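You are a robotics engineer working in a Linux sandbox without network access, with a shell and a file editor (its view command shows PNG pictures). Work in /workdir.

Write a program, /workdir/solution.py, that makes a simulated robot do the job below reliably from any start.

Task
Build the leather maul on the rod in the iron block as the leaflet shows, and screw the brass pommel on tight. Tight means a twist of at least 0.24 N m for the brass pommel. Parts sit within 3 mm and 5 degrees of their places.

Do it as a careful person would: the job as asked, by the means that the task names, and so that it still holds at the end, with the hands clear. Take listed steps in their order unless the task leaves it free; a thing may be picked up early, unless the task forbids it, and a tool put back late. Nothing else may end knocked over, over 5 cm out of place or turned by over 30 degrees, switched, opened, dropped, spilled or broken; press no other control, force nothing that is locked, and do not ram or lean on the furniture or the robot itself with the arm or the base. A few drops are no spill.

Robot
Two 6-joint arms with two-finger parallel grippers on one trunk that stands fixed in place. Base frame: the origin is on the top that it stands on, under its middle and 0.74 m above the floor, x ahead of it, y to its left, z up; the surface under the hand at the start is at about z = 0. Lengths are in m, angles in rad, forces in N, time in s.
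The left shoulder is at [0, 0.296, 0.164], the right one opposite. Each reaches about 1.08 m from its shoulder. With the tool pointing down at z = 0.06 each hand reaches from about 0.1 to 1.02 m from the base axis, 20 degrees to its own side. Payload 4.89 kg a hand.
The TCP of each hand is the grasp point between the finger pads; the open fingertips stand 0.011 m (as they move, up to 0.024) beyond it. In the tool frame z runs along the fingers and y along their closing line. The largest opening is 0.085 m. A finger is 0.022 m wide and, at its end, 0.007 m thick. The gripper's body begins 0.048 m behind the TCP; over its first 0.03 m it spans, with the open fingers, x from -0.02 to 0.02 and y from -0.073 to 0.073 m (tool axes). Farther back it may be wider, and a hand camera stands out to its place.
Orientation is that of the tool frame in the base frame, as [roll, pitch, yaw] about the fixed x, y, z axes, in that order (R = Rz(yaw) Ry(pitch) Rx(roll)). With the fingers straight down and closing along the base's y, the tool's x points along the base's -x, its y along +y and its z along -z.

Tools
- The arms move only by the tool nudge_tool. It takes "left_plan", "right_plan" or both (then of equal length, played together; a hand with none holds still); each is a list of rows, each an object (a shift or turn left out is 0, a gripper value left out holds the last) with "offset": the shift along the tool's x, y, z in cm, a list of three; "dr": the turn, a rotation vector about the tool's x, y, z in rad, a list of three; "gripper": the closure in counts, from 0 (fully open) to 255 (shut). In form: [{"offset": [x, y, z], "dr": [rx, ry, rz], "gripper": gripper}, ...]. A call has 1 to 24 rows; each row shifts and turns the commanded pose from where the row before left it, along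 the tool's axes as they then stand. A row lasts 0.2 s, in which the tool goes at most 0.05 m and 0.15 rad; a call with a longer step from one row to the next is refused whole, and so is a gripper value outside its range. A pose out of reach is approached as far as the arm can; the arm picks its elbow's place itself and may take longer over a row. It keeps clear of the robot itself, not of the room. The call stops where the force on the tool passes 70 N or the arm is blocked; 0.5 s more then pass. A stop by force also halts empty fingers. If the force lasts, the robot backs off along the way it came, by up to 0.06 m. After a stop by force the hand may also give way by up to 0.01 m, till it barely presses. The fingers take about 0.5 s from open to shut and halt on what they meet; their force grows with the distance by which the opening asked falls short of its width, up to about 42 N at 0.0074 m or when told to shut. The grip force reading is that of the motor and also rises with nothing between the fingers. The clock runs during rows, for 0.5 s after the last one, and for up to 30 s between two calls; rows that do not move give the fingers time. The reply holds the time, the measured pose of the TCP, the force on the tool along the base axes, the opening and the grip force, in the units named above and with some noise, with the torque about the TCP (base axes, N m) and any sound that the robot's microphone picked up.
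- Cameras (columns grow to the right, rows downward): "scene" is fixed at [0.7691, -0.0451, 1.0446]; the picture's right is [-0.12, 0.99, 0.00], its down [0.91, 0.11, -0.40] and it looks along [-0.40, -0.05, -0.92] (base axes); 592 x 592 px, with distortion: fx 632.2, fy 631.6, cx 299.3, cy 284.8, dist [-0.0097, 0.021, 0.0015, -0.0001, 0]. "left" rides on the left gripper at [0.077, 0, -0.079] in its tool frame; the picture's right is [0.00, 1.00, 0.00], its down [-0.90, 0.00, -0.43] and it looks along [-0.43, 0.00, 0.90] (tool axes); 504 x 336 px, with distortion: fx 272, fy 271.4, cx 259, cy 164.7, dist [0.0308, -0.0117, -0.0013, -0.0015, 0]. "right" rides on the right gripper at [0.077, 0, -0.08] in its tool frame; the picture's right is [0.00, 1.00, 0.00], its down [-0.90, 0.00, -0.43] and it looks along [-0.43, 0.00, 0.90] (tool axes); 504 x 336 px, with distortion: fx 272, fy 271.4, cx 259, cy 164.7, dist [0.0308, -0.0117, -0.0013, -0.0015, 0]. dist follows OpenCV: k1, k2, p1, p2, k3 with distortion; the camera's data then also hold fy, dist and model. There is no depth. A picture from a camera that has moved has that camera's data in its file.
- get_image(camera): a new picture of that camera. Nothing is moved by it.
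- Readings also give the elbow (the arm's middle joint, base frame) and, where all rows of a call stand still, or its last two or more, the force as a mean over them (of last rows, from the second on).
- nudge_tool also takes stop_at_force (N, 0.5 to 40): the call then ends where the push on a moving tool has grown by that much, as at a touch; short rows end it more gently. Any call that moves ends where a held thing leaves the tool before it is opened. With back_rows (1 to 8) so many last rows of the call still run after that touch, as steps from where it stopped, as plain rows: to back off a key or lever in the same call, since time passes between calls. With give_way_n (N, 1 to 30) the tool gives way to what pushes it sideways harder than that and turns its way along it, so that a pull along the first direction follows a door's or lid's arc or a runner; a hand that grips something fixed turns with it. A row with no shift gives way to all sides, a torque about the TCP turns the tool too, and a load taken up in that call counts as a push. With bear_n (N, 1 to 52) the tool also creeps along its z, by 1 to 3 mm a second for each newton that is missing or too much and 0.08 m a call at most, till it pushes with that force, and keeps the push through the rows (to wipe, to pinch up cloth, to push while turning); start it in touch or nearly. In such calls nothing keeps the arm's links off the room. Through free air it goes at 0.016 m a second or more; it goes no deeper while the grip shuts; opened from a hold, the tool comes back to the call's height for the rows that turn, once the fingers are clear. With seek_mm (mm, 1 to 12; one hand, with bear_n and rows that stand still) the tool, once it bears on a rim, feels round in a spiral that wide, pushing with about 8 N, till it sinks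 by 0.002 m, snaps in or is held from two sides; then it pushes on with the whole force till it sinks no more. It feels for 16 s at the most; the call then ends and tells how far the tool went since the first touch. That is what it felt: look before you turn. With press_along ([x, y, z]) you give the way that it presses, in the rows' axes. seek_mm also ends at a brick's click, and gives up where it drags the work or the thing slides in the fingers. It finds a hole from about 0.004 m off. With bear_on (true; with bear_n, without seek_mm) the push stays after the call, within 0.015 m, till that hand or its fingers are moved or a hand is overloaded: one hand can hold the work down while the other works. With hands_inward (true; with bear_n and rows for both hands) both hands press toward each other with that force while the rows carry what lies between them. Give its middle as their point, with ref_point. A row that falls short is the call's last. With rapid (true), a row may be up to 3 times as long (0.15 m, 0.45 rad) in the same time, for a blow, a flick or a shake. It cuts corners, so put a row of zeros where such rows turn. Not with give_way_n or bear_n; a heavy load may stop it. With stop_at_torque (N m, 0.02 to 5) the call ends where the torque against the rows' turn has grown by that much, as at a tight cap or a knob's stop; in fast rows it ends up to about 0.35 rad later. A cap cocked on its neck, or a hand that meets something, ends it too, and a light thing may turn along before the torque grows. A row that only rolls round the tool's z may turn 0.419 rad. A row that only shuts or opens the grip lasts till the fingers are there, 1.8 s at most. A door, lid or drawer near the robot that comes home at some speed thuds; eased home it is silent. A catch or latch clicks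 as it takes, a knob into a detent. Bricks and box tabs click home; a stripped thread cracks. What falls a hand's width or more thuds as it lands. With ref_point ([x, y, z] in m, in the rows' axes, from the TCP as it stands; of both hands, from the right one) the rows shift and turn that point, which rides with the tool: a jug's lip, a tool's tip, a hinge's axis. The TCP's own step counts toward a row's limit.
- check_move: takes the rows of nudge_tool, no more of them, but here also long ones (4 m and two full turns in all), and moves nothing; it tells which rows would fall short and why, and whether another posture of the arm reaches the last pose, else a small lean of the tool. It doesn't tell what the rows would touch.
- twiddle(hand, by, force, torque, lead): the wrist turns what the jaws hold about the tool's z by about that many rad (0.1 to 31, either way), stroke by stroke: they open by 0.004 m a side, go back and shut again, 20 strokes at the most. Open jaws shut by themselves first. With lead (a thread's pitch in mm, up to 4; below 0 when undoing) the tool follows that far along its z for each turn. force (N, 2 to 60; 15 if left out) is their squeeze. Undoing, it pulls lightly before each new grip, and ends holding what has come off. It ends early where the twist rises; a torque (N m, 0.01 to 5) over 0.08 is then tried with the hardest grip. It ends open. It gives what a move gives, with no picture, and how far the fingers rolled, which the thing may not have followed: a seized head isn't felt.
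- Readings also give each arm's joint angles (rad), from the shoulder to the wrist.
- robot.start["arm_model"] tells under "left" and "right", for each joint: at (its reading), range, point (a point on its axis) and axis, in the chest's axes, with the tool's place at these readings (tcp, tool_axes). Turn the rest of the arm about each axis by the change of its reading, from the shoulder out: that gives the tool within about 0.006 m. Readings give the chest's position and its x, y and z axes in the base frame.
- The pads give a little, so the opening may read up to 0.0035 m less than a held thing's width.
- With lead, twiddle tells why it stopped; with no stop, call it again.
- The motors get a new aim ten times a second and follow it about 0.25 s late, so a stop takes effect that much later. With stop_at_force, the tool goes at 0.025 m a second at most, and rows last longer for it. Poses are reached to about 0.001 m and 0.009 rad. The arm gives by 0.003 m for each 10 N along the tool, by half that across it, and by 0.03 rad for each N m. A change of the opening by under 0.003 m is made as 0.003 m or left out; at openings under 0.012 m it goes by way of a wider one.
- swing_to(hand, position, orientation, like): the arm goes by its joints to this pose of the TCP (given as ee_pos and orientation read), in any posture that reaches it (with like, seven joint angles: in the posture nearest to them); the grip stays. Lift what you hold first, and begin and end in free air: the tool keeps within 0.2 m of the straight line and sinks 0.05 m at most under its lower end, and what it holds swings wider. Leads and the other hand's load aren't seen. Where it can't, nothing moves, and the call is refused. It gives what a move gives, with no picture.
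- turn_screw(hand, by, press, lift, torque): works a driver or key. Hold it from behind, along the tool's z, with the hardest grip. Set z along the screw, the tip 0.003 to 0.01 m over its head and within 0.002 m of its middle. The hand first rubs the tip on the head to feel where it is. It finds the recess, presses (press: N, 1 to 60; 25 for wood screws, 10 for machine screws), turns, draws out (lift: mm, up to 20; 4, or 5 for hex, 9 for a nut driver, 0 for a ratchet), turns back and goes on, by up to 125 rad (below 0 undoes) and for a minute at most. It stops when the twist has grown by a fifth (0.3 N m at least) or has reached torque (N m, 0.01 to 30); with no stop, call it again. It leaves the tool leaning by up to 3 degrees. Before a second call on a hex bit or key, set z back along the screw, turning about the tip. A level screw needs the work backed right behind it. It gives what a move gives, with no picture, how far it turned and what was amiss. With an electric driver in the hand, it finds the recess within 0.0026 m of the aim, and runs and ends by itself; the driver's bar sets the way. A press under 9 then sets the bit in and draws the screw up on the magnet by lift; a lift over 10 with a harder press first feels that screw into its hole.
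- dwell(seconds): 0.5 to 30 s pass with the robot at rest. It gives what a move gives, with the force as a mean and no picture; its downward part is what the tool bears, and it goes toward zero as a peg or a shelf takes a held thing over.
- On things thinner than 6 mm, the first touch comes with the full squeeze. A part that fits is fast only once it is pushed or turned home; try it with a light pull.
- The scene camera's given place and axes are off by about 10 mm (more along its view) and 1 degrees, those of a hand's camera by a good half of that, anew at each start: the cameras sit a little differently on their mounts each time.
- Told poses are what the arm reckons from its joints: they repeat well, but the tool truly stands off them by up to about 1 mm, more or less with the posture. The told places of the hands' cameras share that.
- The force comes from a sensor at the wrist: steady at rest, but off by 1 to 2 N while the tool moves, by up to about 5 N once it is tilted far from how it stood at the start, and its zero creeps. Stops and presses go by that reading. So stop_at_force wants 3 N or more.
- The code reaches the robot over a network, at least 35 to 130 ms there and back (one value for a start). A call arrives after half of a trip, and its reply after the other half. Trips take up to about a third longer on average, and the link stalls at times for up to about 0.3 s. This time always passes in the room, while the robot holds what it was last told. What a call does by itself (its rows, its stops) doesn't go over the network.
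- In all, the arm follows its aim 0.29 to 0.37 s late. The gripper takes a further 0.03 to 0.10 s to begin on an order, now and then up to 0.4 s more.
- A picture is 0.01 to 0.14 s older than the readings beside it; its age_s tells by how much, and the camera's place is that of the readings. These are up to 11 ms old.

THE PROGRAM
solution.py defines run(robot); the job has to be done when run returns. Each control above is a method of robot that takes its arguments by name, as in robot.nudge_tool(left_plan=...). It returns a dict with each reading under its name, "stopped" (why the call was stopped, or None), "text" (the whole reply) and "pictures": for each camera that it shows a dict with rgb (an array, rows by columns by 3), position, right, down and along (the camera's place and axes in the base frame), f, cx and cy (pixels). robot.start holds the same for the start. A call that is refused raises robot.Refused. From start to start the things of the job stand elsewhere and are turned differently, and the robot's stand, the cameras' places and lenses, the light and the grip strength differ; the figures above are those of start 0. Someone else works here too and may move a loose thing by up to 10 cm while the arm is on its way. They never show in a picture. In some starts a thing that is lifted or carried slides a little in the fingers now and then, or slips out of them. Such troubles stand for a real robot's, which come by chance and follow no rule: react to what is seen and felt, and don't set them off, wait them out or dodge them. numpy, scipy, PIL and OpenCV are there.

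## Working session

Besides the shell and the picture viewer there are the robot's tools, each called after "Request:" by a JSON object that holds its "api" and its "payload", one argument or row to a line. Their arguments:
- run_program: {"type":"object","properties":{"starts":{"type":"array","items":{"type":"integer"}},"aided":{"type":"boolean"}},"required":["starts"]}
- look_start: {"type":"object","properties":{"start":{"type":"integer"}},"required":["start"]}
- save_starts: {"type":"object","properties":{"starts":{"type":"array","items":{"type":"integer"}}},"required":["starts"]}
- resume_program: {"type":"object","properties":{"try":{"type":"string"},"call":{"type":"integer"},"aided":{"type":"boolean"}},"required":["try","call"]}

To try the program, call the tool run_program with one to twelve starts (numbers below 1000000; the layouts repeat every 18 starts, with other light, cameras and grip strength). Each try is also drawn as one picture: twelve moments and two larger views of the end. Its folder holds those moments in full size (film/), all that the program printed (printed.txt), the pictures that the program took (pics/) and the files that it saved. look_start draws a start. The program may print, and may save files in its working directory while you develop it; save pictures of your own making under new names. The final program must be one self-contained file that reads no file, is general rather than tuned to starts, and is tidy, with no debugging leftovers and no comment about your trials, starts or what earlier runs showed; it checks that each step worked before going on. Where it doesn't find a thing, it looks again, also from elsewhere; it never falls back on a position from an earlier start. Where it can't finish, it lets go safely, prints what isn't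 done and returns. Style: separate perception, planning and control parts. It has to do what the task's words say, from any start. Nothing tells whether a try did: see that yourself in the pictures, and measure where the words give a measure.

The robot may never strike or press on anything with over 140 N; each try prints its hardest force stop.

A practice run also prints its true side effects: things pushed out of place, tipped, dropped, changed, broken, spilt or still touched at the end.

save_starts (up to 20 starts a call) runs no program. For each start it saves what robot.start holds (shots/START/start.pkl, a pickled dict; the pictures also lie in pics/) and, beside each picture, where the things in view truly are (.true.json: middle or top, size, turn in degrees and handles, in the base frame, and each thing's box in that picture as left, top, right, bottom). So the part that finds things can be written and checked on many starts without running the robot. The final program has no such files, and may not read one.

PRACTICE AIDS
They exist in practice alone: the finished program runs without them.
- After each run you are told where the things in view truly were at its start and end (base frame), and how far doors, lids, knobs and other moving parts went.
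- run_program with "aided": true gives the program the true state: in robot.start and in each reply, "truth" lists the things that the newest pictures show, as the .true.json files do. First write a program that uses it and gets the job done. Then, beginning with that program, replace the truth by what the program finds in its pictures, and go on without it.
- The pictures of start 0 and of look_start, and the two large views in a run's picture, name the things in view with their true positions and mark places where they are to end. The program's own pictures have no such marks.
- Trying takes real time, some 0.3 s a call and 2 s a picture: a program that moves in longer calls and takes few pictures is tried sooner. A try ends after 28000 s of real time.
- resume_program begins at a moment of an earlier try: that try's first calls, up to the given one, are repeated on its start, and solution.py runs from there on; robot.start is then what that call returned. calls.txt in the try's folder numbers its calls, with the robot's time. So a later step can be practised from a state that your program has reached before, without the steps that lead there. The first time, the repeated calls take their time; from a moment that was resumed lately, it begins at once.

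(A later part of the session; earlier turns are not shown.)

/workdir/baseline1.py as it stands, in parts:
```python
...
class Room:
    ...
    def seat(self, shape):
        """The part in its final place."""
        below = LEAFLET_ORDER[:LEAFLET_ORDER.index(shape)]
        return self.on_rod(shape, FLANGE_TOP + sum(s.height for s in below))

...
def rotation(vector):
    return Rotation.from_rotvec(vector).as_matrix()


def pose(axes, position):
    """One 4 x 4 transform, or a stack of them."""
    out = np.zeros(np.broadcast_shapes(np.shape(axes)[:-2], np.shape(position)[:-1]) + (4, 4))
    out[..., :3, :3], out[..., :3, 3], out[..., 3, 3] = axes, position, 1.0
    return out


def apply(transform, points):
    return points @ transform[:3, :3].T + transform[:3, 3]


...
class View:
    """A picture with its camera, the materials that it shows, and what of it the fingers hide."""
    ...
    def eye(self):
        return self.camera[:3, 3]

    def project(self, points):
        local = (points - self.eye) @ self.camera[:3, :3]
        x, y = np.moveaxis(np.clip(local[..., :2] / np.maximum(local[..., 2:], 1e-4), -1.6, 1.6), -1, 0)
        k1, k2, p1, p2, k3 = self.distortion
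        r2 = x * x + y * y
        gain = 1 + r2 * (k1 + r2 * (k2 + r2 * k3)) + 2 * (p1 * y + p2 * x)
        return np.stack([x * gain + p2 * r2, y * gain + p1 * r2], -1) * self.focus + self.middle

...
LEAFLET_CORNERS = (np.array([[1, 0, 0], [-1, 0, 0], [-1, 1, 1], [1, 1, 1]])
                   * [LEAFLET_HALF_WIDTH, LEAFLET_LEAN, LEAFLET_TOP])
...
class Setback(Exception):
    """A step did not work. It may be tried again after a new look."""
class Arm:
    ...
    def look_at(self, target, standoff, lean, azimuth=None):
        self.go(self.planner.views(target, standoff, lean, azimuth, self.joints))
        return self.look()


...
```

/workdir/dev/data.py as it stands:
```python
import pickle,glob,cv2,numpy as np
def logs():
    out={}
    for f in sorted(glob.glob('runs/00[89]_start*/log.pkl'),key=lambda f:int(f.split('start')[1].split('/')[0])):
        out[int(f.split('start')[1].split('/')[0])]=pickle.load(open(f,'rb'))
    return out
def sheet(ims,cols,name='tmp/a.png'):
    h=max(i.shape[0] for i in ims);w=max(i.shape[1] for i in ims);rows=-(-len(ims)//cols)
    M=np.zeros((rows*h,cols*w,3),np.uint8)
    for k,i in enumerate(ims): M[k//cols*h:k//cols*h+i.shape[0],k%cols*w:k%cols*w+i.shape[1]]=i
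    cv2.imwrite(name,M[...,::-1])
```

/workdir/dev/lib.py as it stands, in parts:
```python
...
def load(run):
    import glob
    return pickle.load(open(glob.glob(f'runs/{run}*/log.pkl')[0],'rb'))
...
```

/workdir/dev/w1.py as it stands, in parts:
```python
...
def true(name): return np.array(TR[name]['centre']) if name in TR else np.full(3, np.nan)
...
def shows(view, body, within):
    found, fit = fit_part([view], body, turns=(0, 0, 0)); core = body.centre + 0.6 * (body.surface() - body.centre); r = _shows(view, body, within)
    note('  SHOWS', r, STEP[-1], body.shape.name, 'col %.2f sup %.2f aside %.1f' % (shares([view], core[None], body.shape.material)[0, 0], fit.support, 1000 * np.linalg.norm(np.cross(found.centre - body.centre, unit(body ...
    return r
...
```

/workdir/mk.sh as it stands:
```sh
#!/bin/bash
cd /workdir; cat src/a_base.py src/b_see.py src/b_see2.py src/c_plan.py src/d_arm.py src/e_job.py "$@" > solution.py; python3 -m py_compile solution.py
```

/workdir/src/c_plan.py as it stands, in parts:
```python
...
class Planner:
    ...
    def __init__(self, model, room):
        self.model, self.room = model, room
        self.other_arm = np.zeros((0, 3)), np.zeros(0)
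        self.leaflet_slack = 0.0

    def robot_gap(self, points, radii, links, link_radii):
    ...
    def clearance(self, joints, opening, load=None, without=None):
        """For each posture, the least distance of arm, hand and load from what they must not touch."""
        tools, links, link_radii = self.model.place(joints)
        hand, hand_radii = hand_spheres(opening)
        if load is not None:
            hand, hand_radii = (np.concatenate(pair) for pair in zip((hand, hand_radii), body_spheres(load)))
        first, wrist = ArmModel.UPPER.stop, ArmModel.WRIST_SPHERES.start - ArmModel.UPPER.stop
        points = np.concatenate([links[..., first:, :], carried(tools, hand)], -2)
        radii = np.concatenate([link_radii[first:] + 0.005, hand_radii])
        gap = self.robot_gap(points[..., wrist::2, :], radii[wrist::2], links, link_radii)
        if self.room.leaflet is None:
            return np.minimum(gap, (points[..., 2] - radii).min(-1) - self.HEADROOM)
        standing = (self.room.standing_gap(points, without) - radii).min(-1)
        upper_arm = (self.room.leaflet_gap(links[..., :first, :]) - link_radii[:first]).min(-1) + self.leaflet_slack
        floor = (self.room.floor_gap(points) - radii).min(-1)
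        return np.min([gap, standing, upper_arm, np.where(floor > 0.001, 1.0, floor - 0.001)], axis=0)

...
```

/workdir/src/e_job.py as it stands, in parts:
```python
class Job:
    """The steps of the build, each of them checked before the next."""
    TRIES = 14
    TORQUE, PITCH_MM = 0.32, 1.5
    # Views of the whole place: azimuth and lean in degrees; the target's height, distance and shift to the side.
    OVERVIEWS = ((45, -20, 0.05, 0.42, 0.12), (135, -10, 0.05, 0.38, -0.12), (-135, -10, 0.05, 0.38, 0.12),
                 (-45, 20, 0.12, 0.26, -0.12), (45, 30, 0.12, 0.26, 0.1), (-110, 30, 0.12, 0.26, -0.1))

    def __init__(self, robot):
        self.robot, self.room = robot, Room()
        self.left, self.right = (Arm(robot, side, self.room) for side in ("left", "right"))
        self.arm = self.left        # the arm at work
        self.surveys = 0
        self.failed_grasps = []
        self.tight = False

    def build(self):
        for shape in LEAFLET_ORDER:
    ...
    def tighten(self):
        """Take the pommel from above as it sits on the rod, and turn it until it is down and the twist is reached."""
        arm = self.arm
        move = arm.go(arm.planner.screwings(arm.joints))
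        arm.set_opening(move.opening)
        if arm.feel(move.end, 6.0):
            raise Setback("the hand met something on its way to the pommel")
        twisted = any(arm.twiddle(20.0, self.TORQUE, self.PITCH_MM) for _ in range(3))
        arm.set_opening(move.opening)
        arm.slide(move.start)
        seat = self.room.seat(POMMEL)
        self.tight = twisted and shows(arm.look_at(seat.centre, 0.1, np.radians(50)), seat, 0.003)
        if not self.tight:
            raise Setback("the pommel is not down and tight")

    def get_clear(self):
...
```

```bash
cd /workdir && cat src/b_see.py src/b_see2.py; ls runs | tail -20
```

```text
# ======================================================================================
# Perception
# ======================================================================================

# Colours as (log red/green, log blue/green, log brightness) under white light: mean and spread.
COLOURS = (
    ("mat", (-0.19, -0.14, -0.35), (0.035, 0.04, 0.35)),
    ("wood", (0.165, -0.31, -0.05), (0.03, 0.05, 0.25)),
    ("wood", (0.19, -0.37, -0.6), (0.04, 0.07, 0.3)),
    ("white", (0.02, -0.08, 0.15), (0.035, 0.05, 0.25)),
    ("white", (0.06, -0.17, -0.15), (0.035, 0.05, 0.25)),
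    ("black", (0.01, -0.02, -1.3), (0.05, 0.07, 0.45)),
    ("black", (0.08, -0.15, -2.0), (0.08, 0.12, 0.45)),
    ("brown", (0.47, -0.48, -1.1), (0.08, 0.12, 0.6)),
    ("green", (-0.51, -0.42, -0.9), (0.12, 0.13, 0.7)),
    ("brass", (0.24, -0.97, -0.7), (0.13, 0.22, 0.6)),
    ("brass", (0.12, -0.6, 0.1), (0.06, 0.14, 0.25)),
)


def log_colours(rgb):
    red, green, blue = np.moveaxis(np.log(cv2.GaussianBlur(rgb.astype(np.float32), (0, 0), 0.8) + 4), -1, 0)
    return np.dstack([red - green, blue - green, green])


def light_of(rgb):
    """A camera's colour cast and exposure: the shift at which it shows most of both mat and wood."""
    colours = log_colours(rgb)[::2, ::2].reshape(-1, 3)
    counts = np.histogram2d(*colours[:, :2].T, bins=200, range=[[-1, 1], [-1, 1]])[0]
    counts = cv2.GaussianBlur(counts, (0, 0), 1.5)
    mat, wood = np.array(COLOURS[0][1]), np.array(COLOURS[1][1])
    casts = lattice(*[np.arange(-0.25, 0.25, 0.01)] * 2, [0])
    shown = [counts[tuple((100 * (casts + c)[:, :2] + 100).astype(int).T)] for c in (mat, wood)]
    cast = casts[np.argmax(shown[0] * shown[1] * np.exp(-np.sum((casts / 0.12) ** 2, 1)))]
    likeness = np.linalg.norm((colours - cast - mat)[:, :2], axis=1)
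    return np.median(colours[likeness <= likeness.min() + 0.04], axis=0) - mat - [0, 0, 0.05]


def material_maps(rgb, light):
    """For each material, how likely each pixel is to show it."""
    colours, maps = log_colours(rgb) - light.astype(np.float32), {}
    for name, mean, spread in COLOURS:
        distance = np.sum(((colours - np.float32(mean)) / np.float32(spread)) ** 2, -1)
        maps[name] = maps.get(name, 0) + (1 + distance / 8) ** -5.5 / np.float32(np.prod(spread))
    total = sum(maps.values()) + 0.5
    maps["table"] = maps["mat"] + maps["wood"]
    return {name: density / total for name, density in maps.items()}


class View:
    """A picture with its camera, the materials that it shows, and what of it the fingers hide."""

    def __init__(self, picture, light=None, mount=np.eye(4), tool=None, opening=None):
        axes = np.column_stack([picture["right"], picture["down"], picture["along"]])
        self.camera = pose(Rotation.from_matrix(axes).as_matrix(), picture["position"]) @ mount
        self.focus = np.array([picture["f"], picture.get("fy", picture["f"])])
        self.middle = np.array([picture["cx"], picture["cy"]])
        self.distortion = picture.get("dist", np.zeros(5))
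        self.image = cv2.GaussianBlur(picture["rgb"].astype(np.float32), (0, 0), 0.6)
        self.light = light_of(picture["rgb"]) if light is None else light
        self.maps = material_maps(picture["rgb"], self.light)
        self.tool = tool
        self.clear = np.zeros(self.image.shape[:2], np.float32)
        self.clear[2:-2, 2:-2] = 1
        if opening is not None:
            points, radii = hand_spheres(opening)
            for point, radius in zip(apply(tool, points), radii):
                depth = (point - self.eye) @ self.camera[:3, 2]
                if depth > 0.02:
                    size = int(self.focus[0] * max(radius, 0.007) / depth)
                    cv2.circle(self.clear, self.project(point).astype(int).tolist(), size, 0, -1)

    @property
    def eye(self):
        return self.camera[:3, 3]

    def project(self, points):
        local = (points - self.eye) @ self.camera[:3, :3]
        x, y = np.moveaxis(np.clip(local[..., :2] / np.maximum(local[..., 2:], 1e-4), -1.6, 1.6), -1, 0)
        k1, k2, p1, p2, k3 = self.distortion
        r2 = x * x + y * y
        gain = 1 + r2 * (k1 + r2 * (k2 + r2 * k3)) + 2 * (p1 * y + p2 * x)
        return np.stack([x * gain + p2 * r2, y * gain + p1 * r2], -1) * self.focus + self.middle

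    def without(self, things):
        """This view, less what known things cover. Each thing is given by points on its outline."""
        view = copy(self)
        view.clear = self.clear.copy()
        for points in things:
            ahead = points[(points - self.eye) @ self.camera[:3, 2] > 0.01]
            if len(ahead) > 2:
                cv2.fillConvexPoly(view.clear, cv2.convexHull(self.project(ahead).round().astype(np.int32)), 0)
        return view


def sample(layer, pixels):
    """Values of a picture at a table of pixels, zero outside of it."""
    return cv2.remap(layer, pixels.astype(np.float32), None, cv2.INTER_LINEAR)


@dataclass
class Edges:
    """Points on a thing's visible edges, each with the direction across the edge and the line of sight."""
    points: np.ndarray
    normals: np.ndarray
    outer: np.ndarray           # whether the point is on the outline
    material: str


def edges_from(points, tangents, outer, centre, eye, material):
    normals = unit(np.cross(tangents, points - eye))
    normals *= np.where(np.sum(normals * (points - centre), -1, keepdims=True) < 0, -1, 1)
    return Edges(points, normals, outer, material)


def body_edges(body, eye):
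    """Outline, creases and bores of a part, as seen from the eye."""
    axes, profile = frame(body.axis), np.array(body.shape.profile)
    x, y, z = (eye - body.centre) @ axes
    distance, bearing = np.hypot(x, y), np.arctan2(y, x)
    slopes = np.diff(profile, axis=0)
    faces = np.vstack([[0, -1], unit(slopes[:, ::-1] * [1, -1]), [0, 1]])
    spacing, found = max(body.shape.radius / 8, 0.001), []

    def ring(radius, height, keep, outer):
        turns = bearing + np.linspace(0, 2 * np.pi, int(2 * np.pi * radius / spacing) + 6, endpoint=False)
        toward = np.column_stack([distance * np.cos(turns - bearing) - radius, np.full(len(turns), z - height)])
        chosen = keep(toward)
        found.append((radius * heading(turns[chosen]) + height * UP, heading(turns[chosen] + np.pi / 2), outer))

    for (radius, height), below, above in zip(profile, faces, faces[1:]):
        ring(radius, height, lambda toward: (toward @ below > 0) != (toward @ above > 0), True)
        if below @ above < 0.85:
            ring(radius, height, lambda toward: np.minimum(unit(toward) @ below, unit(toward) @ above) > 0.15, False)
    for radius, end in zip(body.shape.bores, (0, -1)):
        if radius:
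            ring(radius, profile[end, 1], lambda toward: unit(toward) @ faces[end] > 0.3, False)
    for start, slope, face in zip(profile, slopes, faces[1:]):
        grazing = (start[0] - face[1] * (z - start[1]) / face[0]) / max(distance, 1e-6)
        count = int(np.linalg.norm(slope) / spacing) + 1
        line = start + (np.arange(count)[:, None] + 0.5) / count * slope
        for turn in bearing + np.arccos(grazing) * np.array([-1, 1]) if abs(grazing) < 1 else ():
            plane = np.array([heading(turn), UP])
            found.append((line @ plane, np.tile(slope @ plane, (count, 1)), True))
    points, tangents = (np.vstack([f[k] for f in found]) @ axes.T for k in (0, 1))
    outer = np.concatenate([np.full(len(f[0]), f[2]) for f in found])
    return edges_from(points + body.centre, tangents, outer, body.centre, eye, body.shape.material)


def panel_edges(corners, eye, material):
    """Outline of a flat four-cornered thing."""
    sides = np.roll(corners, -1, axis=0) - corners
    points = (corners[:, None] + np.linspace(0.03, 0.97, 30)[:, None] * sides[:, None]).reshape(-1, 3)
    return edges_from(points, np.repeat(sides, 30, axis=0), np.ones(len(points), bool), corners.mean(0), eye, material)


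def search_edges(view, edges, reach):
    """Look across each edge in the picture. Returns by how many pixels it is off, and how plain it is."""
    pixels = view.project(edges.points)
    across = unit(view.project(edges.points + 1e-4 * edges.normals) - pixels)
    steps = np.arange(-np.ceil(1.5 * reach) - 3, np.ceil(1.5 * reach) + 3.1, 0.5)
    lines = pixels[:, None] + steps[:, None] * across[:, None]
    colours, clear = sample(view.image, lines), sample(view.clear, lines)
    change = np.linalg.norm(colours[:, 7:-5] - colours[:, 5:-7], axis=-1)
    strength = change / np.sqrt(colours[:, 6:-6].mean(-1) + 10)
    plain = strength / (strength + 0.5) * (np.minimum(clear[:, 12:], clear[:, :-12]) > 0.99)
    if edges.material:
        inside = sample(view.maps[edges.material], lines)
        leaving = np.clip(inside[:, 1:-11] - inside[:, 11:-1], 0, 1)
        plain *= np.where(edges.outer[:, None], leaving + (1 - leaving) * 0.3 / reach, 0.7 / reach)
    peak = (change[:, 1:-1] >= change[:, :-2]) & (change[:, 1:-1] > change[:, 2:])
    best = np.argmax(peak * plain[:, 1:-1] * np.exp(-0.5 * (steps[7:-7] / reach) ** 2), axis=1)
    rows = np.arange(len(best))
    before, at, after = (change[rows, best + k] for k in range(3))
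    offsets = steps[7:-7][best] + 0.25 * np.clip((after - before) / (2 * at - before - after + 1e-6), -1, 1)
    return offsets, peak[rows, best] * plain[rows, best + 1], clear[:, len(steps) // 2] > 0.99


def small_move(change, centre):
    """The transform that shifts by the first three values and turns round the centre by the last three."""
    turn = rotation(change[3:])
    return pose(turn, centre + change[:3] - turn @ centre)


@dataclass
class Fit:
    transform: np.ndarray       # moves the thing to where the pictures show it
    mount: np.ndarray           # corrects the camera
    support: float              # mean plainness of the edges that agree
    evidence: float             # edges that agree, less those that are missing


def fit_edges(edges_at, centre, views, freedom, reaches, mount_freedom=None):
    """Move a thing, and if asked the camera on its mount, until its edges lie on those in the pictures.

    edges_at(transform, eye) lists its edges. The freedoms are the spreads of three shifts and three turns.
    """
    spread = np.maximum(np.concatenate([freedom, np.zeros(6) if mount_freedom is None else mount_freedom]), 1e-7)
    state, cameras = np.zeros(12), [view.camera for view in views]
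    for reach in (*reaches, None):
        transform, mount = small_move(state[:6], centre), small_move(state[6:], np.zeros(3))
        found = []
        for view, camera in zip(views, cameras):
            view.camera = camera @ mount
            for edges in edges_at(transform, view.eye):
                sight = edges.points - view.eye
                local = edges.normals @ view.camera[:3, :3]
                moved = view.project(edges.points + 1e-4 * edges.normals) - view.project(edges.points)
                slopes = np.hstack([edges.normals, np.cross(edges.points - centre - state[:3], edges.normals),
                                    -local, np.cross(local, sight @ view.camera[:3, :3])])
                found.append((slopes * np.linalg.norm(moved, axis=1, keepdims=True) * 1e4,
                              *search_edges(view, edges, reach or 1.0)))
            view.camera = camera
        slopes, offsets, plain, seen = (np.concatenate(column) for column in zip(*found))
        if reach is None:
            agreement = (plain * np.exp(-0.5 * (offsets / 0.7) ** 2))[seen]
            return Fit(transform, mount, agreement.sum() / max(seen.sum(), 20), np.sum(agreement - 0.2))
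        normal, pull = np.diag(spread ** -2), -state * spread ** -2
        step = np.zeros(12)
        for _ in range(3):
            weights = plain / (1 + ((offsets - slopes @ step) / (0.5 * reach)) ** 2) ** 2 / (0.5 * reach) ** 2
            step = np.linalg.solve(normal + slopes.T * weights @ slopes, pull + slopes.T * weights @ offsets)
        state += step


def fit_bodies(bodies, views, freedom, reaches, **options):
    def edges_at(transform, eye):
        return [body_edges(body.moved(transform), eye) for body in bodies]

    return fit_edges(edges_at, bodies[0].centre, views, freedom, reaches, **options)


def shares(views, points, *materials):
    """For each row of points, what share of them shows each of the materials."""
    shown, seen = 0, 0.1
    for view in views:
        pixels = view.project(points)
        clear = sample(view.clear, pixels)
        shown += np.array([(clear * sample(view.maps[material], pixels)).mean(1) for material in materials])
        seen += clear.mean(1)
    return shown / seen


def contrast(views, inner, inner_material, outer, outer_material):
    """For each row of points, how well the inner ones show the one material and the outer ones the other."""
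    right, wrong = shares(views, inner, inner_material, outer_material)
    stray, around = shares(views, outer, inner_material, outer_material)
    return (right - wrong + around - stray) / 2


def table_grid(centre, half, spacing):
    steps = np.arange(-half, half + 1e-9, spacing)
    return lattice(centre[0] + steps, centre[1] + steps, [0.0])


def find_block(view):
    """Where the picture shows a dark disc with wood round it, or None."""
    circle = heading(np.arange(16) * np.pi / 8)
    spots = table_grid([0.55, 0.0], 0.6, 0.008)
    disc = np.vstack([r * circle + BLOCK_TOP * UP for r in (0.038, 0.053)])
    rim = np.vstack([r * circle + BOARD_TOP * UP for r in (0.08, 0.1)])
    scores = contrast([view], spots[:, None] + disc, "black", spots[:, None] + rim, "wood")
    return spots[np.argmax(scores)] if scores.max() > 0.55 else None


def calibrate(views, room):
    """Find the rod, and the camera's true place on its mount, from pictures of the stand. None if they disagree."""
    rod, correction = room.rod, np.eye(4)
    for count, reaches in ((1, (10, 8, 6, 4, 2)), (None, (4, 3, 2, 1.5, 1, 1))):
        bodies = replace(room, rod=rod).stand()[:count]
        fit = fit_bodies(bodies, views, [0.01, 0.01, 0, 0, 0, 0], reaches, mount_freedom=[0.007] * 3 + [0.012] * 3)
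        rod, correction = apply(fit.transform, rod), correction @ fit.mount
        for view in views:
            view.camera = view.camera @ fit.mount
    return (rod, correction) if fit.support > 0.2 else None


def fit_panel(views, places, corners, material):
    """Of these rough places of a flat thing, the one where its outline fits best, made exact. None if none fits."""
    def fitted(place):
        def edges_at(transform, eye):
            return [panel_edges(apply(transform @ place, corners), eye, material)]

        fit = fit_edges(edges_at, place[:3, 3], views, [0.02, 0.02, 0, 0, 0, 0.1], (12, 10, 8, 6, 4, 2, 1.5))
        return fit.support, fit.transform @ place

    support, place = max(map(fitted, places), key=lambda pair: pair[0])
    return place if support > 0.2 else None


BOARD_CORNERS = np.array([[1, 1, 0], [1, -1, 0], [-1, -1, 0], [-1, 1, 0]]) * [*BOARD_HALF, 0] + BOARD_TOP * UP
LEAFLET_CORNERS = (np.array([[1, 0, 0], [-1, 0, 0], [-1, 1, 1], [1, 1, 1]])
                   * [LEAFLET_HALF_WIDTH, LEAFLET_LEAN, LEAFLET_TOP])


def placements(spots, yaws):
    return pose(rotation(yaws[:, None] * UP), spots[:, None]).reshape(-1, 4, 4)


def find_board(views, rod):
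    places = placements(table_grid(rod, 0.03, 0.015), np.radians(np.arange(0, 180, 3)))
    outline = panel_edges(BOARD_CORNERS, UP, None).points[::4]
    inside, around = (carried(places, outline * [scale, scale, 1]) for scale in (0.9, 1.12))
    return fit_panel(views, [places[np.argmax(contrast(views, inside, "wood", around, "mat"))]], BOARD_CORNERS, "wood")


def find_leaflet(views, rod):
    """The leaflet's place: a white, leaning sheet that faces the stand, with its foot on the mat."""
    backs = rotation(np.radians(np.arange(0, 360, 6))[:, None] * UP)
    feet = lattice(np.arange(-0.3, 0.31, 0.03), np.arange(0.1, 0.35, 0.015), [0.0])
    places = pose(backs[:, None], rod + feet @ np.swapaxes(backs, 1, 2)).reshape(-1, 4, 4)
    top = np.array([0.0, LEAFLET_LEAN, LEAFLET_TOP])
    along = lattice(np.linspace(-0.19, 0.19, 8), [0], [0])
    face = np.vstack([along + 0.05 * top, along + 0.4 * top])
    front = np.vstack([along - [0, 0.012, 0], lattice([-0.235, 0.235], [-0.01, 0.02], [0])])
    scores = contrast(views, carried(places, face), "white", carried(places, front), "mat")
    best_by_side = [side[np.argmax(scores[side])] for side in np.split(np.arange(len(places)), 10)]
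    return fit_panel(views, places[best_by_side], LEAFLET_CORNERS, "white")


def for_part(views, room, shape):
    """The views, less the fixed things that could hide this part or be taken for it."""
    fixed = [body for body in room.stand() if body.shape is not BLOCK or shape.material == BLOCK.material]
    return [view.without([panel_edges(apply(room.leaflet, LEAFLET_CORNERS), view.eye, None).points]
                         + [body_edges(body, view.eye).points for body in fixed]) for view in views]


def colour_match(views, room, shape, axis, spots):
    """The part's middles when it rests on these spots, and how well the colours agree with each."""
    upright = abs(axis[2])
    rest = upright * shape.height / 2 + np.sqrt(1 - upright ** 2) * shape.radius
    centres = spots + (room.ground(spots) + rest)[:, None] * UP
    circle = heading(np.arange(8) * np.pi / 4)
    inside = np.vstack([0.8 * shape.radius * circle + h * shape.height * UP for h in (-0.35, 0.35)]) @ frame(axis).T
    around = (shape.radius + shape.height / 2 + 0.008) * circle
    return centres, contrast(views, centres[:, None] + inside, shape.material, centres[:, None] + around, "table")


def fit_part(views, body, turns=(0.25, 0.25, 0.25)):
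    """The part moved onto its edges in the views, and that fit. It may turn this far round the three axes."""
    size = np.mean([view.focus[0] * body.shape.radius / np.linalg.norm(body.centre - view.eye) for view in views])
    fit = fit_bodies([body], views, [0.006, 0.006, 0.006, *turns], (*np.geomspace(max(size / 4, 2), 1, 6), 1))
    return body.moved(fit.transform), fit


def resting(room, body):
    """How credible a place is: near 1 if the part touches what is under it, near 0 if it floats or is sunk."""
    rims = body.surface()
    return np.exp(-((rims[:, 2] - room.ground(rims)).min() / 0.005) ** 2)


def pose_part(views, room, shape, spot):
    """How the part rests near this spot: on an end, on its side, or tipped over the board's edge."""
    ends = [UP] if shape.reversible else [UP, -UP]
    sides = heading(np.radians(np.arange(0, 180 * len(ends), 30)))
    tips = unit(UP + 0.35 * np.vstack([room.board[:3, :2].T, -room.board[:3, :2].T]))
    found = []
    for axes, turns, trust in ((ends, (0, 0, 0), 1.0), (sides, (0, 0, 0.3), 1.0), (tips, (0.25, 0.25, 0.25), 0.85)):
        for axis in axes:
            centres, scores = colour_match(views, room, shape, axis, table_grid(spot, 0.018, 0.003))
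            body, fit = fit_part(views, Body(shape, centres[np.argmax(scores)], axis), turns)
            found.append((trust * resting(room, body) * fit.evidence, body, fit.support))
    _, body, support = max(found, key=lambda entry: entry[0])
    return (body.reversed() if shape.reversible and body.axis[2] < 0 else body), support * resting(room, body)


def likely_spots(views, room, shape, centre, half):
    """Up to three separate spots within that range whose colours could be the part's, the best first."""
    spots = table_grid(centre, half, 0.01)
    scores, found = colour_match(views, room, shape, UP, spots)[1], []
    while scores.max() > 0.3 and len(found) < 3:
        found.append(spots[np.argmax(scores)])
        scores[np.linalg.norm(spots - found[-1], axis=1) < 0.045] = 0
    return found


def find_part(views, room, shape, centre, half):
    """The part, if the views show it within that range of the centre."""
    views = for_part(views, room, shape)
    twins = [s for s in LEAFLET_ORDER if s.material == shape.material and s not in (shape, *room.threaded)]
    best, needed = None, 0.25
    for spot in likely_spots(views, room, shape, centre, half):
        body, support = pose_part(views, room, shape, spot)
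        if support > needed and all(pose_part(views, room, twin, spot)[1] < support for twin in twins):
            best, needed = body, support
    return best


def find_parts(views, room):
    """All parts that the views show off the rod."""
    found = (find_part(views, room, shape, room.rod, 0.5) for shape in LEAFLET_ORDER if shape not in room.threaded)
    return {body.shape: body for body in found if body is not None}


def shows(view, body, within):
    """Whether the view shows the part, by colour and edges, no farther than that to the side of where it should be."""
    found, fit = fit_part([view], body, turns=(0, 0, 0))
    core = body.centre + 0.6 * (body.surface() - body.centre)
    coloured = shares([view], core[None], body.shape.material)[0, 0]
    aside = np.linalg.norm(np.cross(found.centre - body.centre, unit(body.centre - view.eye)))
    return coloured > 0.4 and fit.support > 0.25 and aside < within
009_start16
009_start17
009_start2
009_start3
009_start4
009_start5
009_start7
009_start9
010_start10
011_start0
011_start1
011_start2
011_start3
012_start4
012_start5
012_start7
012_start9
013_start12
014_start12
015_start12
```

```bash
cd /workdir && grep -h twiddle runs/*/detail.txt | cut -c1-400 | tail -30; cat dev/lib.py
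```

```text
    #906 twiddle None ['fingers rolled: 18.326', 'strokes: 7'] p [ 410.7 -136.8  248.4] F [0.0, 0.0, -0.2] M [-0.03, 0.04, 0.01]
    #907 twiddle the twist at the wrist rose to the torque asked for ['fingers rolled: 7.243', 'strokes: 5'] p [ 410.3 -137.2  247.1] F [-0.3, -0.1, -0.6] M [0.0, -0.03, -0.01]
    #255 twiddle None ['fingers rolled: 18.151', 'strokes: 7'] p [ 511.4 -186.   247.9] F [0.1, 0.1, 0.1] M [-0.02, 0.01, 0.0]
    #256 twiddle the twist at the wrist rose to the torque asked for ['fingers rolled: 7.243', 'strokes: 5'] p [ 511.2 -185.8  246.1] F [-0.6, 0.9, 0.4] M [-0.13, -0.1, 0.02]
    #489 twiddle None ['fingers rolled: 18.326', 'strokes: 7'] p [ 504.6 -209.9  248.8] F [0.1, -0.6, 0.1] M [0.09, 0.01, 0.04]
    #490 twiddle the twist at the wrist rose to the torque asked for ['fingers rolled: 7.243', 'strokes: 5'] p [ 505.  -210.2  247.8] F [0.7, -1.3, 0.0] M [0.18, 0.1, 0.01]
    #500 twiddle the twist at the wrist rose to the torque asked for ['fingers rolled: 0.017', 'strokes: 2'] p [ 504.9 -209.9  253.2] F [2.0, -1.1, 0.4] M [0.15, 0.3, 0.0]
    #510 twiddle the twist at the wrist rose to the torque asked for ['fingers rolled: 0.017', 'strokes: 2'] p [ 505.5 -209.6  251.9] F [1.0, -0.7, -1.0] M [0.07, 0.16, 0.02]
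    #520 twiddle the twist at the wrist rose to the torque asked for ['fingers rolled: 0.017', 'strokes: 2'] p [ 504.8 -209.5  253.6] F [0.4, -1.0, -0.1] M [0.15, 0.06, 0.03]
    #530 twiddle the twist at the wrist rose to the torque asked for ['fingers rolled: 0.017', 'strokes: 2'] p [ 505.6 -209.7  253.7] F [1.6, -1.1, -0.1] M [0.16, 0.24, 0.02]
    #540 twiddle the twist at the wrist rose to the torque asked for ['fingers rolled: 0.017', 'strokes: 2'] p [ 504.2 -209.   251.6] F [0.7, -1.1, -0.3] M [0.15, 0.1, 0.01]
    #550 twiddle the twist at the wrist rose to the torque asked for ['fingers rolled: 0.017', 'strokes: 2'] p [ 505.7 -210.1  252.1] F [1.2, -2.1, -0.1] M [0.3, 0.17, 0.03]
    #560 twiddle the twist at the wrist rose to the torque asked for ['fingers rolled: 0.017', 'strokes: 2'] p [ 505.2 -210.3  252.1] F [1.4, -1.7, 0.2] M [0.26, 0.22, 0.04]
    #570 twiddle the twist at the wrist rose to the torque asked for ['fingers rolled: 0.017', 'strokes: 2'] p [ 505.3 -209.9  252.1] F [1.6, -1.6, 0.6] M [0.2, 0.24, 0.05]
    #316 twiddle None ['fingers rolled: 18.151', 'strokes: 7'] p [ 512.6 -185.5  250.8] F [0.4, 0.1, 0.2] M [-0.01, 0.08, -0.02]
    #317 twiddle the twist at the wrist rose to the torque asked for ['fingers rolled: 7.173', 'strokes: 5'] p [ 512.3 -185.2  249.7] F [-0.5, -0.3, 0.6] M [0.03, -0.05, -0.02]
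    #211 twiddle None ['fingers rolled: 16.232', 'strokes: 6'] p [ 474.8 -178.1  249.5] F [-0.6, -0.1, 0.1] M [0.01, -0.1, 0.01]
    #212 twiddle the twist at the wrist rose to the torque asked for ['fingers rolled: 8.796', 'strokes: 5'] p [ 474.9 -178.5  247. ] F [-0.6, -0.2, -0.2] M [0.02, -0.09, 0.01]
    #207 twiddle  ['fingers rolled: 18.326', 'strokes: 7'] p [ 488.9 -202.6  247.8] F [0.8, -1.2, 0.3] w 0.0512
    #208 twiddle the twist at the wrist rose to the torque asked for ['fingers rolled: 7.121', 'strokes: 6'] p [ 488.2 -202.9  246.2] F [0.4, -0.4, 0.3] w 0.0512
    #239 twiddle  ['fingers rolled: 18.5', 'strokes: 7'] p [ 489.3 -209.2  248.8] F [-0.1, 0.5, 0.1] w 0.0511
    #240 twiddle the twist at the wrist rose to the torque asked for ['fingers rolled: 7.016', 'strokes: 6'] p [ 489.2 -208.5  247.2] F [0.3, 0.5, 0.6] w 0.0509
    #236 twiddle  ['fingers rolled: 18.5', 'strokes: 7'] p [ 405.9 -137.2  248. ] F [-0.2, 0.4, 0.1] w 0.0512
    #237 twiddle the twist at the wrist rose to the torque asked for ['fingers rolled: 6.702', 'strokes: 5'] p [ 405.7 -137.5  246.5] F [-0.2, -0.2, -0.3] w 0.0512
    #244 twiddle  ['fingers rolled: 18.151', 'strokes: 7'] p [ 497.2 -169.9  249.4] F [-0.3, 1.4, -0.8] w 0.0512
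    #245 twiddle the twist at the wrist rose to the torque asked for ['fingers rolled: 7.243', 'strokes: 5'] p [ 497.1 -170.7  247.7] F [0.6, 1.3, 0.0] w 0.0515
import sys,time,pickle;sys.path.insert(0,'dev')
exec(open('src/a_base.py').read()+open('src/b_see.py').read()+(open('src/b_see2.py').read() if __import__('os').path.exists('src/b_see2.py') else '')+open('src/c_plan.py').read())
exec(open('dev/ptest.py').read().split("from cam0 import truth")[1].split("if __name__")[0])
from data import logs,sheet
np.set_printoptions(precision=4, suppress=True, linewidth=170)
def overlay(view,edgesets,centre=None,size=100,zoom=4,show=True):
    c=view.project(centre) if centre is not None else None
    im=view.image.clip(0,255).astype(np.uint8)
    if c is None: o=np.zeros(2);crop=im
    else: o=np.round(c)-size//2;crop=cv2.warpAffine(im,np.array([[1,0,-o[0]],[0,1,-o[1]]]),(size,size))
    crop=cv2.resize(crop,None,fx=zoom,fy=zoom,interpolation=cv2.INTER_CUBIC)
    for e in edgesets:
        for p,out in zip(view.project(e.points),e.outer):
            q=((p-o+.5)*zoom-.5);cv2.circle(crop,(int(round(q[0])),int(round(q[1]))),1 if zoom>1.5 else 0,(255,0,0) if out else (0,80,255),-1)
    return crop
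PAL=dict(mat=(0,110,110),wood=(230,190,140),white=(255,255,255),black=(0,0,0),brown=(200,40,0),green=(0,255,0),brass=(255,220,0))
def classes(v):
    s=sum(v.maps[k] for k in PAL);im=sum(v.maps[k][...,None]*np.array(c) for k,c in PAL.items())+(1-s)[...,None]*np.array([120,0,200])
    return (im*(0.5+0.5*v.clear[...,None])).astype(np.uint8)
SH={s.name:s for s in LEAFLET_ORDER};NM=dict(zip(LEAFLET_ORDER,names))
def load(run):
    import glob
    return pickle.load(open(glob.glob(f'runs/{run}*/log.pkl')[0],'rb'))
def vw(l): return View(l['pic'],l['light'],l['mount'],l['tool'],l['opening'])
def held_of(l): return Body(SH[l['held'][0]],l['held'][1],l['held'][2])
def room_l(l): return Room(*l['room'],threaded=list(LEAFLET_ORDER[:l['threaded']]))
def groups(L,tag,n):
    out=[];cur=[]
    for l in L:
        cur=cur+[l] if l['tag']==tag else []
        if len(cur)==n: out.append(cur);cur=[]
    return out
```

View /workdir/start0/pics/000_scene.png

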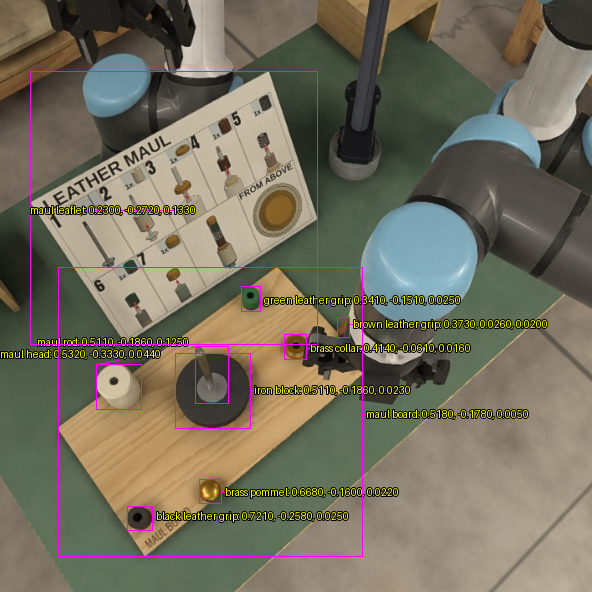

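```bash
cd /workdir && ls shots | tr '\n' ' '; ls shots/0 shots/0/pics; cat shots/0/pics/*scene*.true.json | head -60; cat dev/data.py
```

```text
0 1 10 11 12 13 14 15 16 17 2 3 4 5 6 7 8 9 shots/0:
pics
start.pkl

shots/0/pics:
000_left.json
000_left.png
000_left.true.json
000_right.json
000_right.png
000_right.true.json
000_scene.json
000_scene.png
000_scene.true.json
{"time_s": 0.0, "things": [{"name": "maul head", "centre": [0.532, -0.333, 0.044], "size": [0.056, 0.055, 0.07], "yaw": -63.0, "tilt": 0, "foot_top_z": [0.009, 0.079], "box": [96, 364, 141, 409]}, {"name": "brass collar", "centre": [0.414, -0.061, 0.016], "size": [0.042, 0.042, 0.014], "yaw": 164.0, "tilt": 0, "foot_top_z": [0.009, 0.023], "box": [284, 334, 306, 359]}, {"name": "brown leather grip", "centre": [0.373, 0.026, 0.02], "size": [0.032, 0.03, 0.032], "yaw": -14.0, "tilt": 21, "foot_top_z": [-0.002, 0.043], "box": [337, 317, 349, 337]}, {"name": "black leather grip", "centre": [0.721, -0.258, 0.025], "size": [0.032, 0.03, 0.032], "yaw": 141.0, "tilt": 0, "foot_top_z": [0.009, 0.041], "box": [127, 506, 152, 530]}, {"name": "green leather grip", "centre": [0.341, -0.151, 0.025], "size": [0.032, 0.03, 0.032], "yaw": -56.0, "tilt": 0, "foot_top_z": [0.009, 0.041], "box": [241, 286, 260, 311]}, {"name": "brass pommel", "centre": [0.668, -0.16, 0.022], "size": [0.034, 0.034, 0.025], "yaw": 11.0, "tilt": 0, "foot_top_z": [0.009, 0.034], "box": [199, 479, 221, 503]}, {"name": "maul rod", "centre": [0.511, -0.186, 0.125], "size": [0.05, 0.05, 0.213], "yaw": 138.0, "tilt": 0, "foot_top_z": [0.019, 0.232], "box": [195, 346, 228, 403]}, {"name": "iron block", "centre": [0.511, -0.186, 0.023], "size": [0.12, 0.12, 0.028], "yaw": 138.0, "tilt": 0, "foot_top_z": [0.009, 0.037], "box": [175, 353, 250, 428]}, {"name":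 "maul board", "centre": [0.518, -0.178, 0.005], "size": [0.46, 0.25, 0.009], "yaw": 138.0, "tilt": 0, "foot_top_z": [0.0, 0.009], "box": [58, 267, 362, 556]}, {"name": "maul leaflet", "centre": [0.23, -0.272, 0.133], "size": [0.42, 0.193, 0.265], "yaw": 135.0, "tilt": 0, "foot_top_z": [0.0, 0.265], "box": [30, 71, 317, 344]}]}import pickle,glob,cv2,numpy as np
def logs():
    out={}
    for f in sorted(glob.glob('runs/00[89]_start*/log.pkl'),key=lambda f:int(f.split('start')[1].split('/')[0])):
        out[int(f.split('start')[1].split('/')[0])]=pickle.load(open(f,'rb'))
    return out
def sheet(ims,cols,name='tmp/a.png'):
    h=max(i.shape[0] for i in ims);w=max(i.shape[1] for i in ims);rows=-(-len(ims)//cols)
    M=np.zeros((rows*h,cols*w,3),np.uint8)
    for k,i in enumerate(ims): M[k//cols*h:k//cols*h+i.shape[0],k%cols*w:k%cols*w+i.shape[1]]=i
    cv2.imwrite(name,M[...,::-1])
```

```bash
cd /workdir && cat > tmp/t8.py <<'E'
exec(open('dev/lib.py').read())
import json
ims=[]
for s in range(18):
    st=pickle.load(open(f'shots/{s}/start.pkl','rb'))
    v=View(st['pictures']['scene'])
    T={t['name']:t for t in json.load(open(f'shots/{s}/pics/000_scene.true.json'))['things']}
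    if 'maul leaflet' not in T: ims.append(np.zeros((240,336,3),np.uint8)); continue
    t=T['maul leaflet'];c=np.array(t['centre']);yaw=np.radians(t['yaw'])
    P=pose(rotation([0,0,yaw]),c*[1,1,0]); P=P@pose(np.eye(3),[0,-0.096,0])
    cs=v.project(apply(P,LEAFLET_CORNERS)).astype(np.float32)
    H=cv2.getPerspectiveTransform(cs,np.float32([[326,230],[10,230],[10,10],[326,10]]))
    im=cv2.warpPerspective(st['pictures']['scene']['rgb'],H,(336,240),flags=cv2.INTER_CUBIC)
    cv2.putText(im,str(s),(5,20),0,0.7,(255,0,0),2)
    ims.append(im)
sheet(ims,5)
E
python3 tmp/t8.py
```

```text
(no output)
```

View /workdir/tmp/a.png

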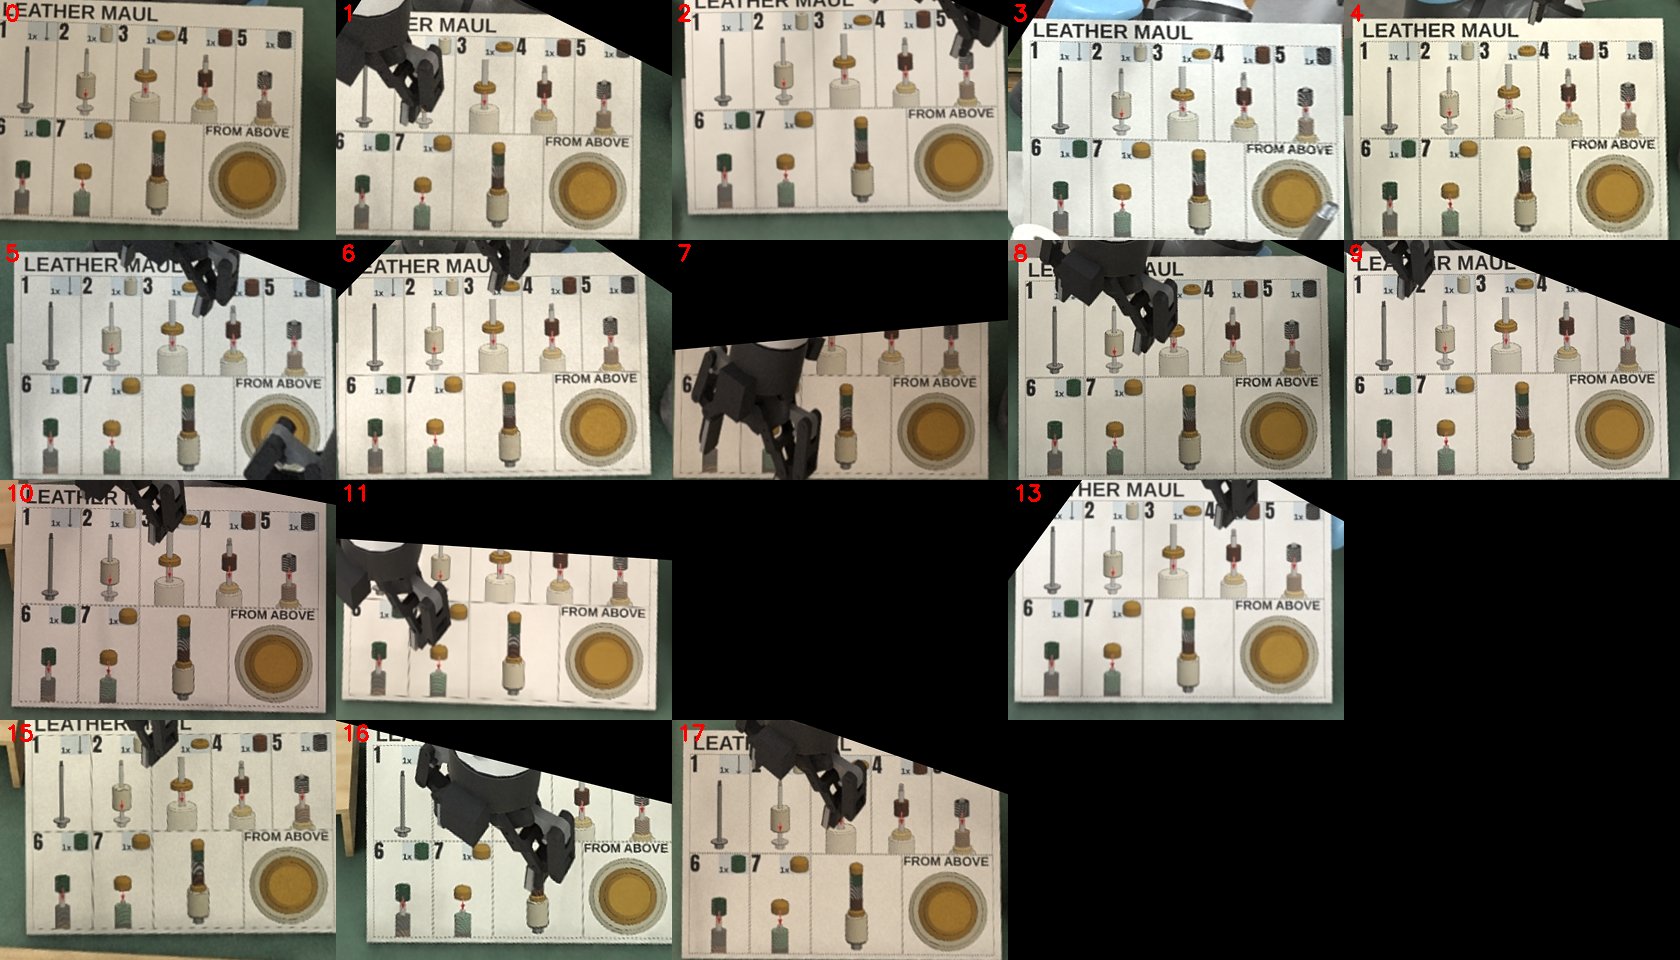

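```bash
cd /workdir && cut -c1-330 runs/014_start12/printed.txt | head -40; echo; cut -c1-300 runs/015_start12/printed.txt | head -60
```

```text
[(116.0, [0.222, 0.247]), (-156.0, [0.188, 0.22]), (137.0, [0.009, 0.037])]
0.1 the twist at the wrist rose to the torque asked for ['fingers rolled: 6.667', 'strokes: 5'] [(74.0, [0.22, 0.245]), (-157.0, [0.188, 0.22]), (137.0, [0.009, 0.037])]
0.1 the twist at the wrist rose to the torque asked for ['fingers rolled: 0.017', 'strokes: 2'] [(66.0, [0.22, 0.245]), (-157.0, [0.188, 0.22]), (137.0, [0.009, 0.037])]
0.16 the twist at the wrist rose to the torque asked for ['fingers rolled: 0.0', 'strokes: 2'] [(62.0, [0.22, 0.245]), (-156.0, [0.188, 0.22]), (137.0, [0.009, 0.037])]
0.24 the twist at the wrist rose to the torque asked for ['fingers rolled: 0.105', 'strokes: 2'] [(62.0, [0.22, 0.245]), (-156.0, [0.188, 0.22]), (137.0, [0.009, 0.037])]
0.32 the twist at the wrist rose to the torque asked for ['fingers rolled: 0.908', 'strokes: 2'] [(61.0, [0.22, 0.245]), (-157.0, [0.188, 0.22]), (137.0, [0.009, 0.037])]
0.32 the twist at the wrist rose to the torque asked for ['fingers rolled: 0.436', 'strokes: 2'] [(60.0, [0.22, 0.245]), (-157.0, [0.188, 0.22]), (137.0, [0.009, 0.037])]
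0.4 the twist at the wrist rose to the torque asked for ['fingers rolled: 1.047', 'strokes: 2'] [(62.0, [0.22, 0.245]), (-156.0, [0.188, 0.22]), (137.0, [0.009, 0.037])]
0.5 None ['fingers rolled: 10.001', 'strokes: 4'] [(54.0, [0.22, 0.245]), (-159.0, [0.188, 0.22]), (137.0, [0.009, 0.037])]
0.7 None ['fingers rolled: 10.001', 'strokes: 5'] [(54.0, [0.22, 0.245]), (-159.0, [0.188, 0.22]), (137.0, [0.009, 0.037])]
1.0 None ['fingers rolled: 10.001', 'strokes: 9'] [(53.0, [0.22, 0.245]), (-160.0, [0.188, 0.22]), (136.0, [0.009, 0.037])]

214.0
25.7 [-0.03, 0.05, -0.01]
[(0.06, 214.0), (0.2, 215.0), (0.27, 215.0), (0.3, 215.0), (0.25, 215.0), (0.26, 215.0), (0.26, 215.0), (0.24, 214.0), (0.23, 214.0), (0.21, 214.0), (0.18, 214.0), (0.16, 214.0)]
[(-0.06, 214.0), (-0.06, 214.0), (-0.06, 214.0), (-0.23, 214.0), (-0.19, 214.0), (-0.18, 214.0), (-0.14, 214.0), (0.0, 214.0), (-0.14, 214.0), (-0.15, 214.0), (-0.12, 214.0), (-0.12, 214.0), (-0.13, 214.0), (-0.14, 214.0), (-0.13, 214.0), (-0.23, 214.0), (-0.29, 215.0), (-0.29, 215.0), (-0.29, 215.0
```

```bash
cd /workdir && python3 - <<'E'
import re
def sub(f,a,b):
    s=open(f).read(); assert s.count(a)==1,(f,a,s.count(a)); open(f,'w').write(s.replace(a,b))
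sub('src/c_plan.py',"        self.leaflet_slack = 0.0\n","")
sub('src/c_plan.py'," + self.leaflet_slack","")
sub('src/b_see.py',"        self.tool = tool\n","")
sub('src/e_job.py',"    TORQUE, PITCH_MM = 0.32, 1.5\n","    LEAST_TORQUE, PITCH_MM = 0.25, 1.5\n")
sub('src/e_job.py',"        self.tight = False\n\n","        self.torque = 0.32          # with a reserve, as far as the fingers can give it\n        self.tight = False\n\n")
sub('src/e_job.py',"self.TORQUE, self.PITCH_MM) for","self.torque, self.PITCH_MM) for")
sub('src/e_job.py','''        self.tight = twisted and shows(arm.look_at(seat.centre, 0.1, np.radians(50)), seat, 0.003)
        if not self.tight:
            raise Setback("the pommel is not down and tight")
''','''        if not shows(arm.look_at(seat.centre, 0.1, np.radians(50)), seat, 0.003):
            raise Setback("the pommel is not down")
        if not twisted:
            self.torque = max(self.torque - 0.025, self.LEAST_TORQUE)
            raise Setback("the fingers slip on the pommel")
        self.tight = True
''')
E
./mk.sh dev/w1.py
```

```text
(no output)
```

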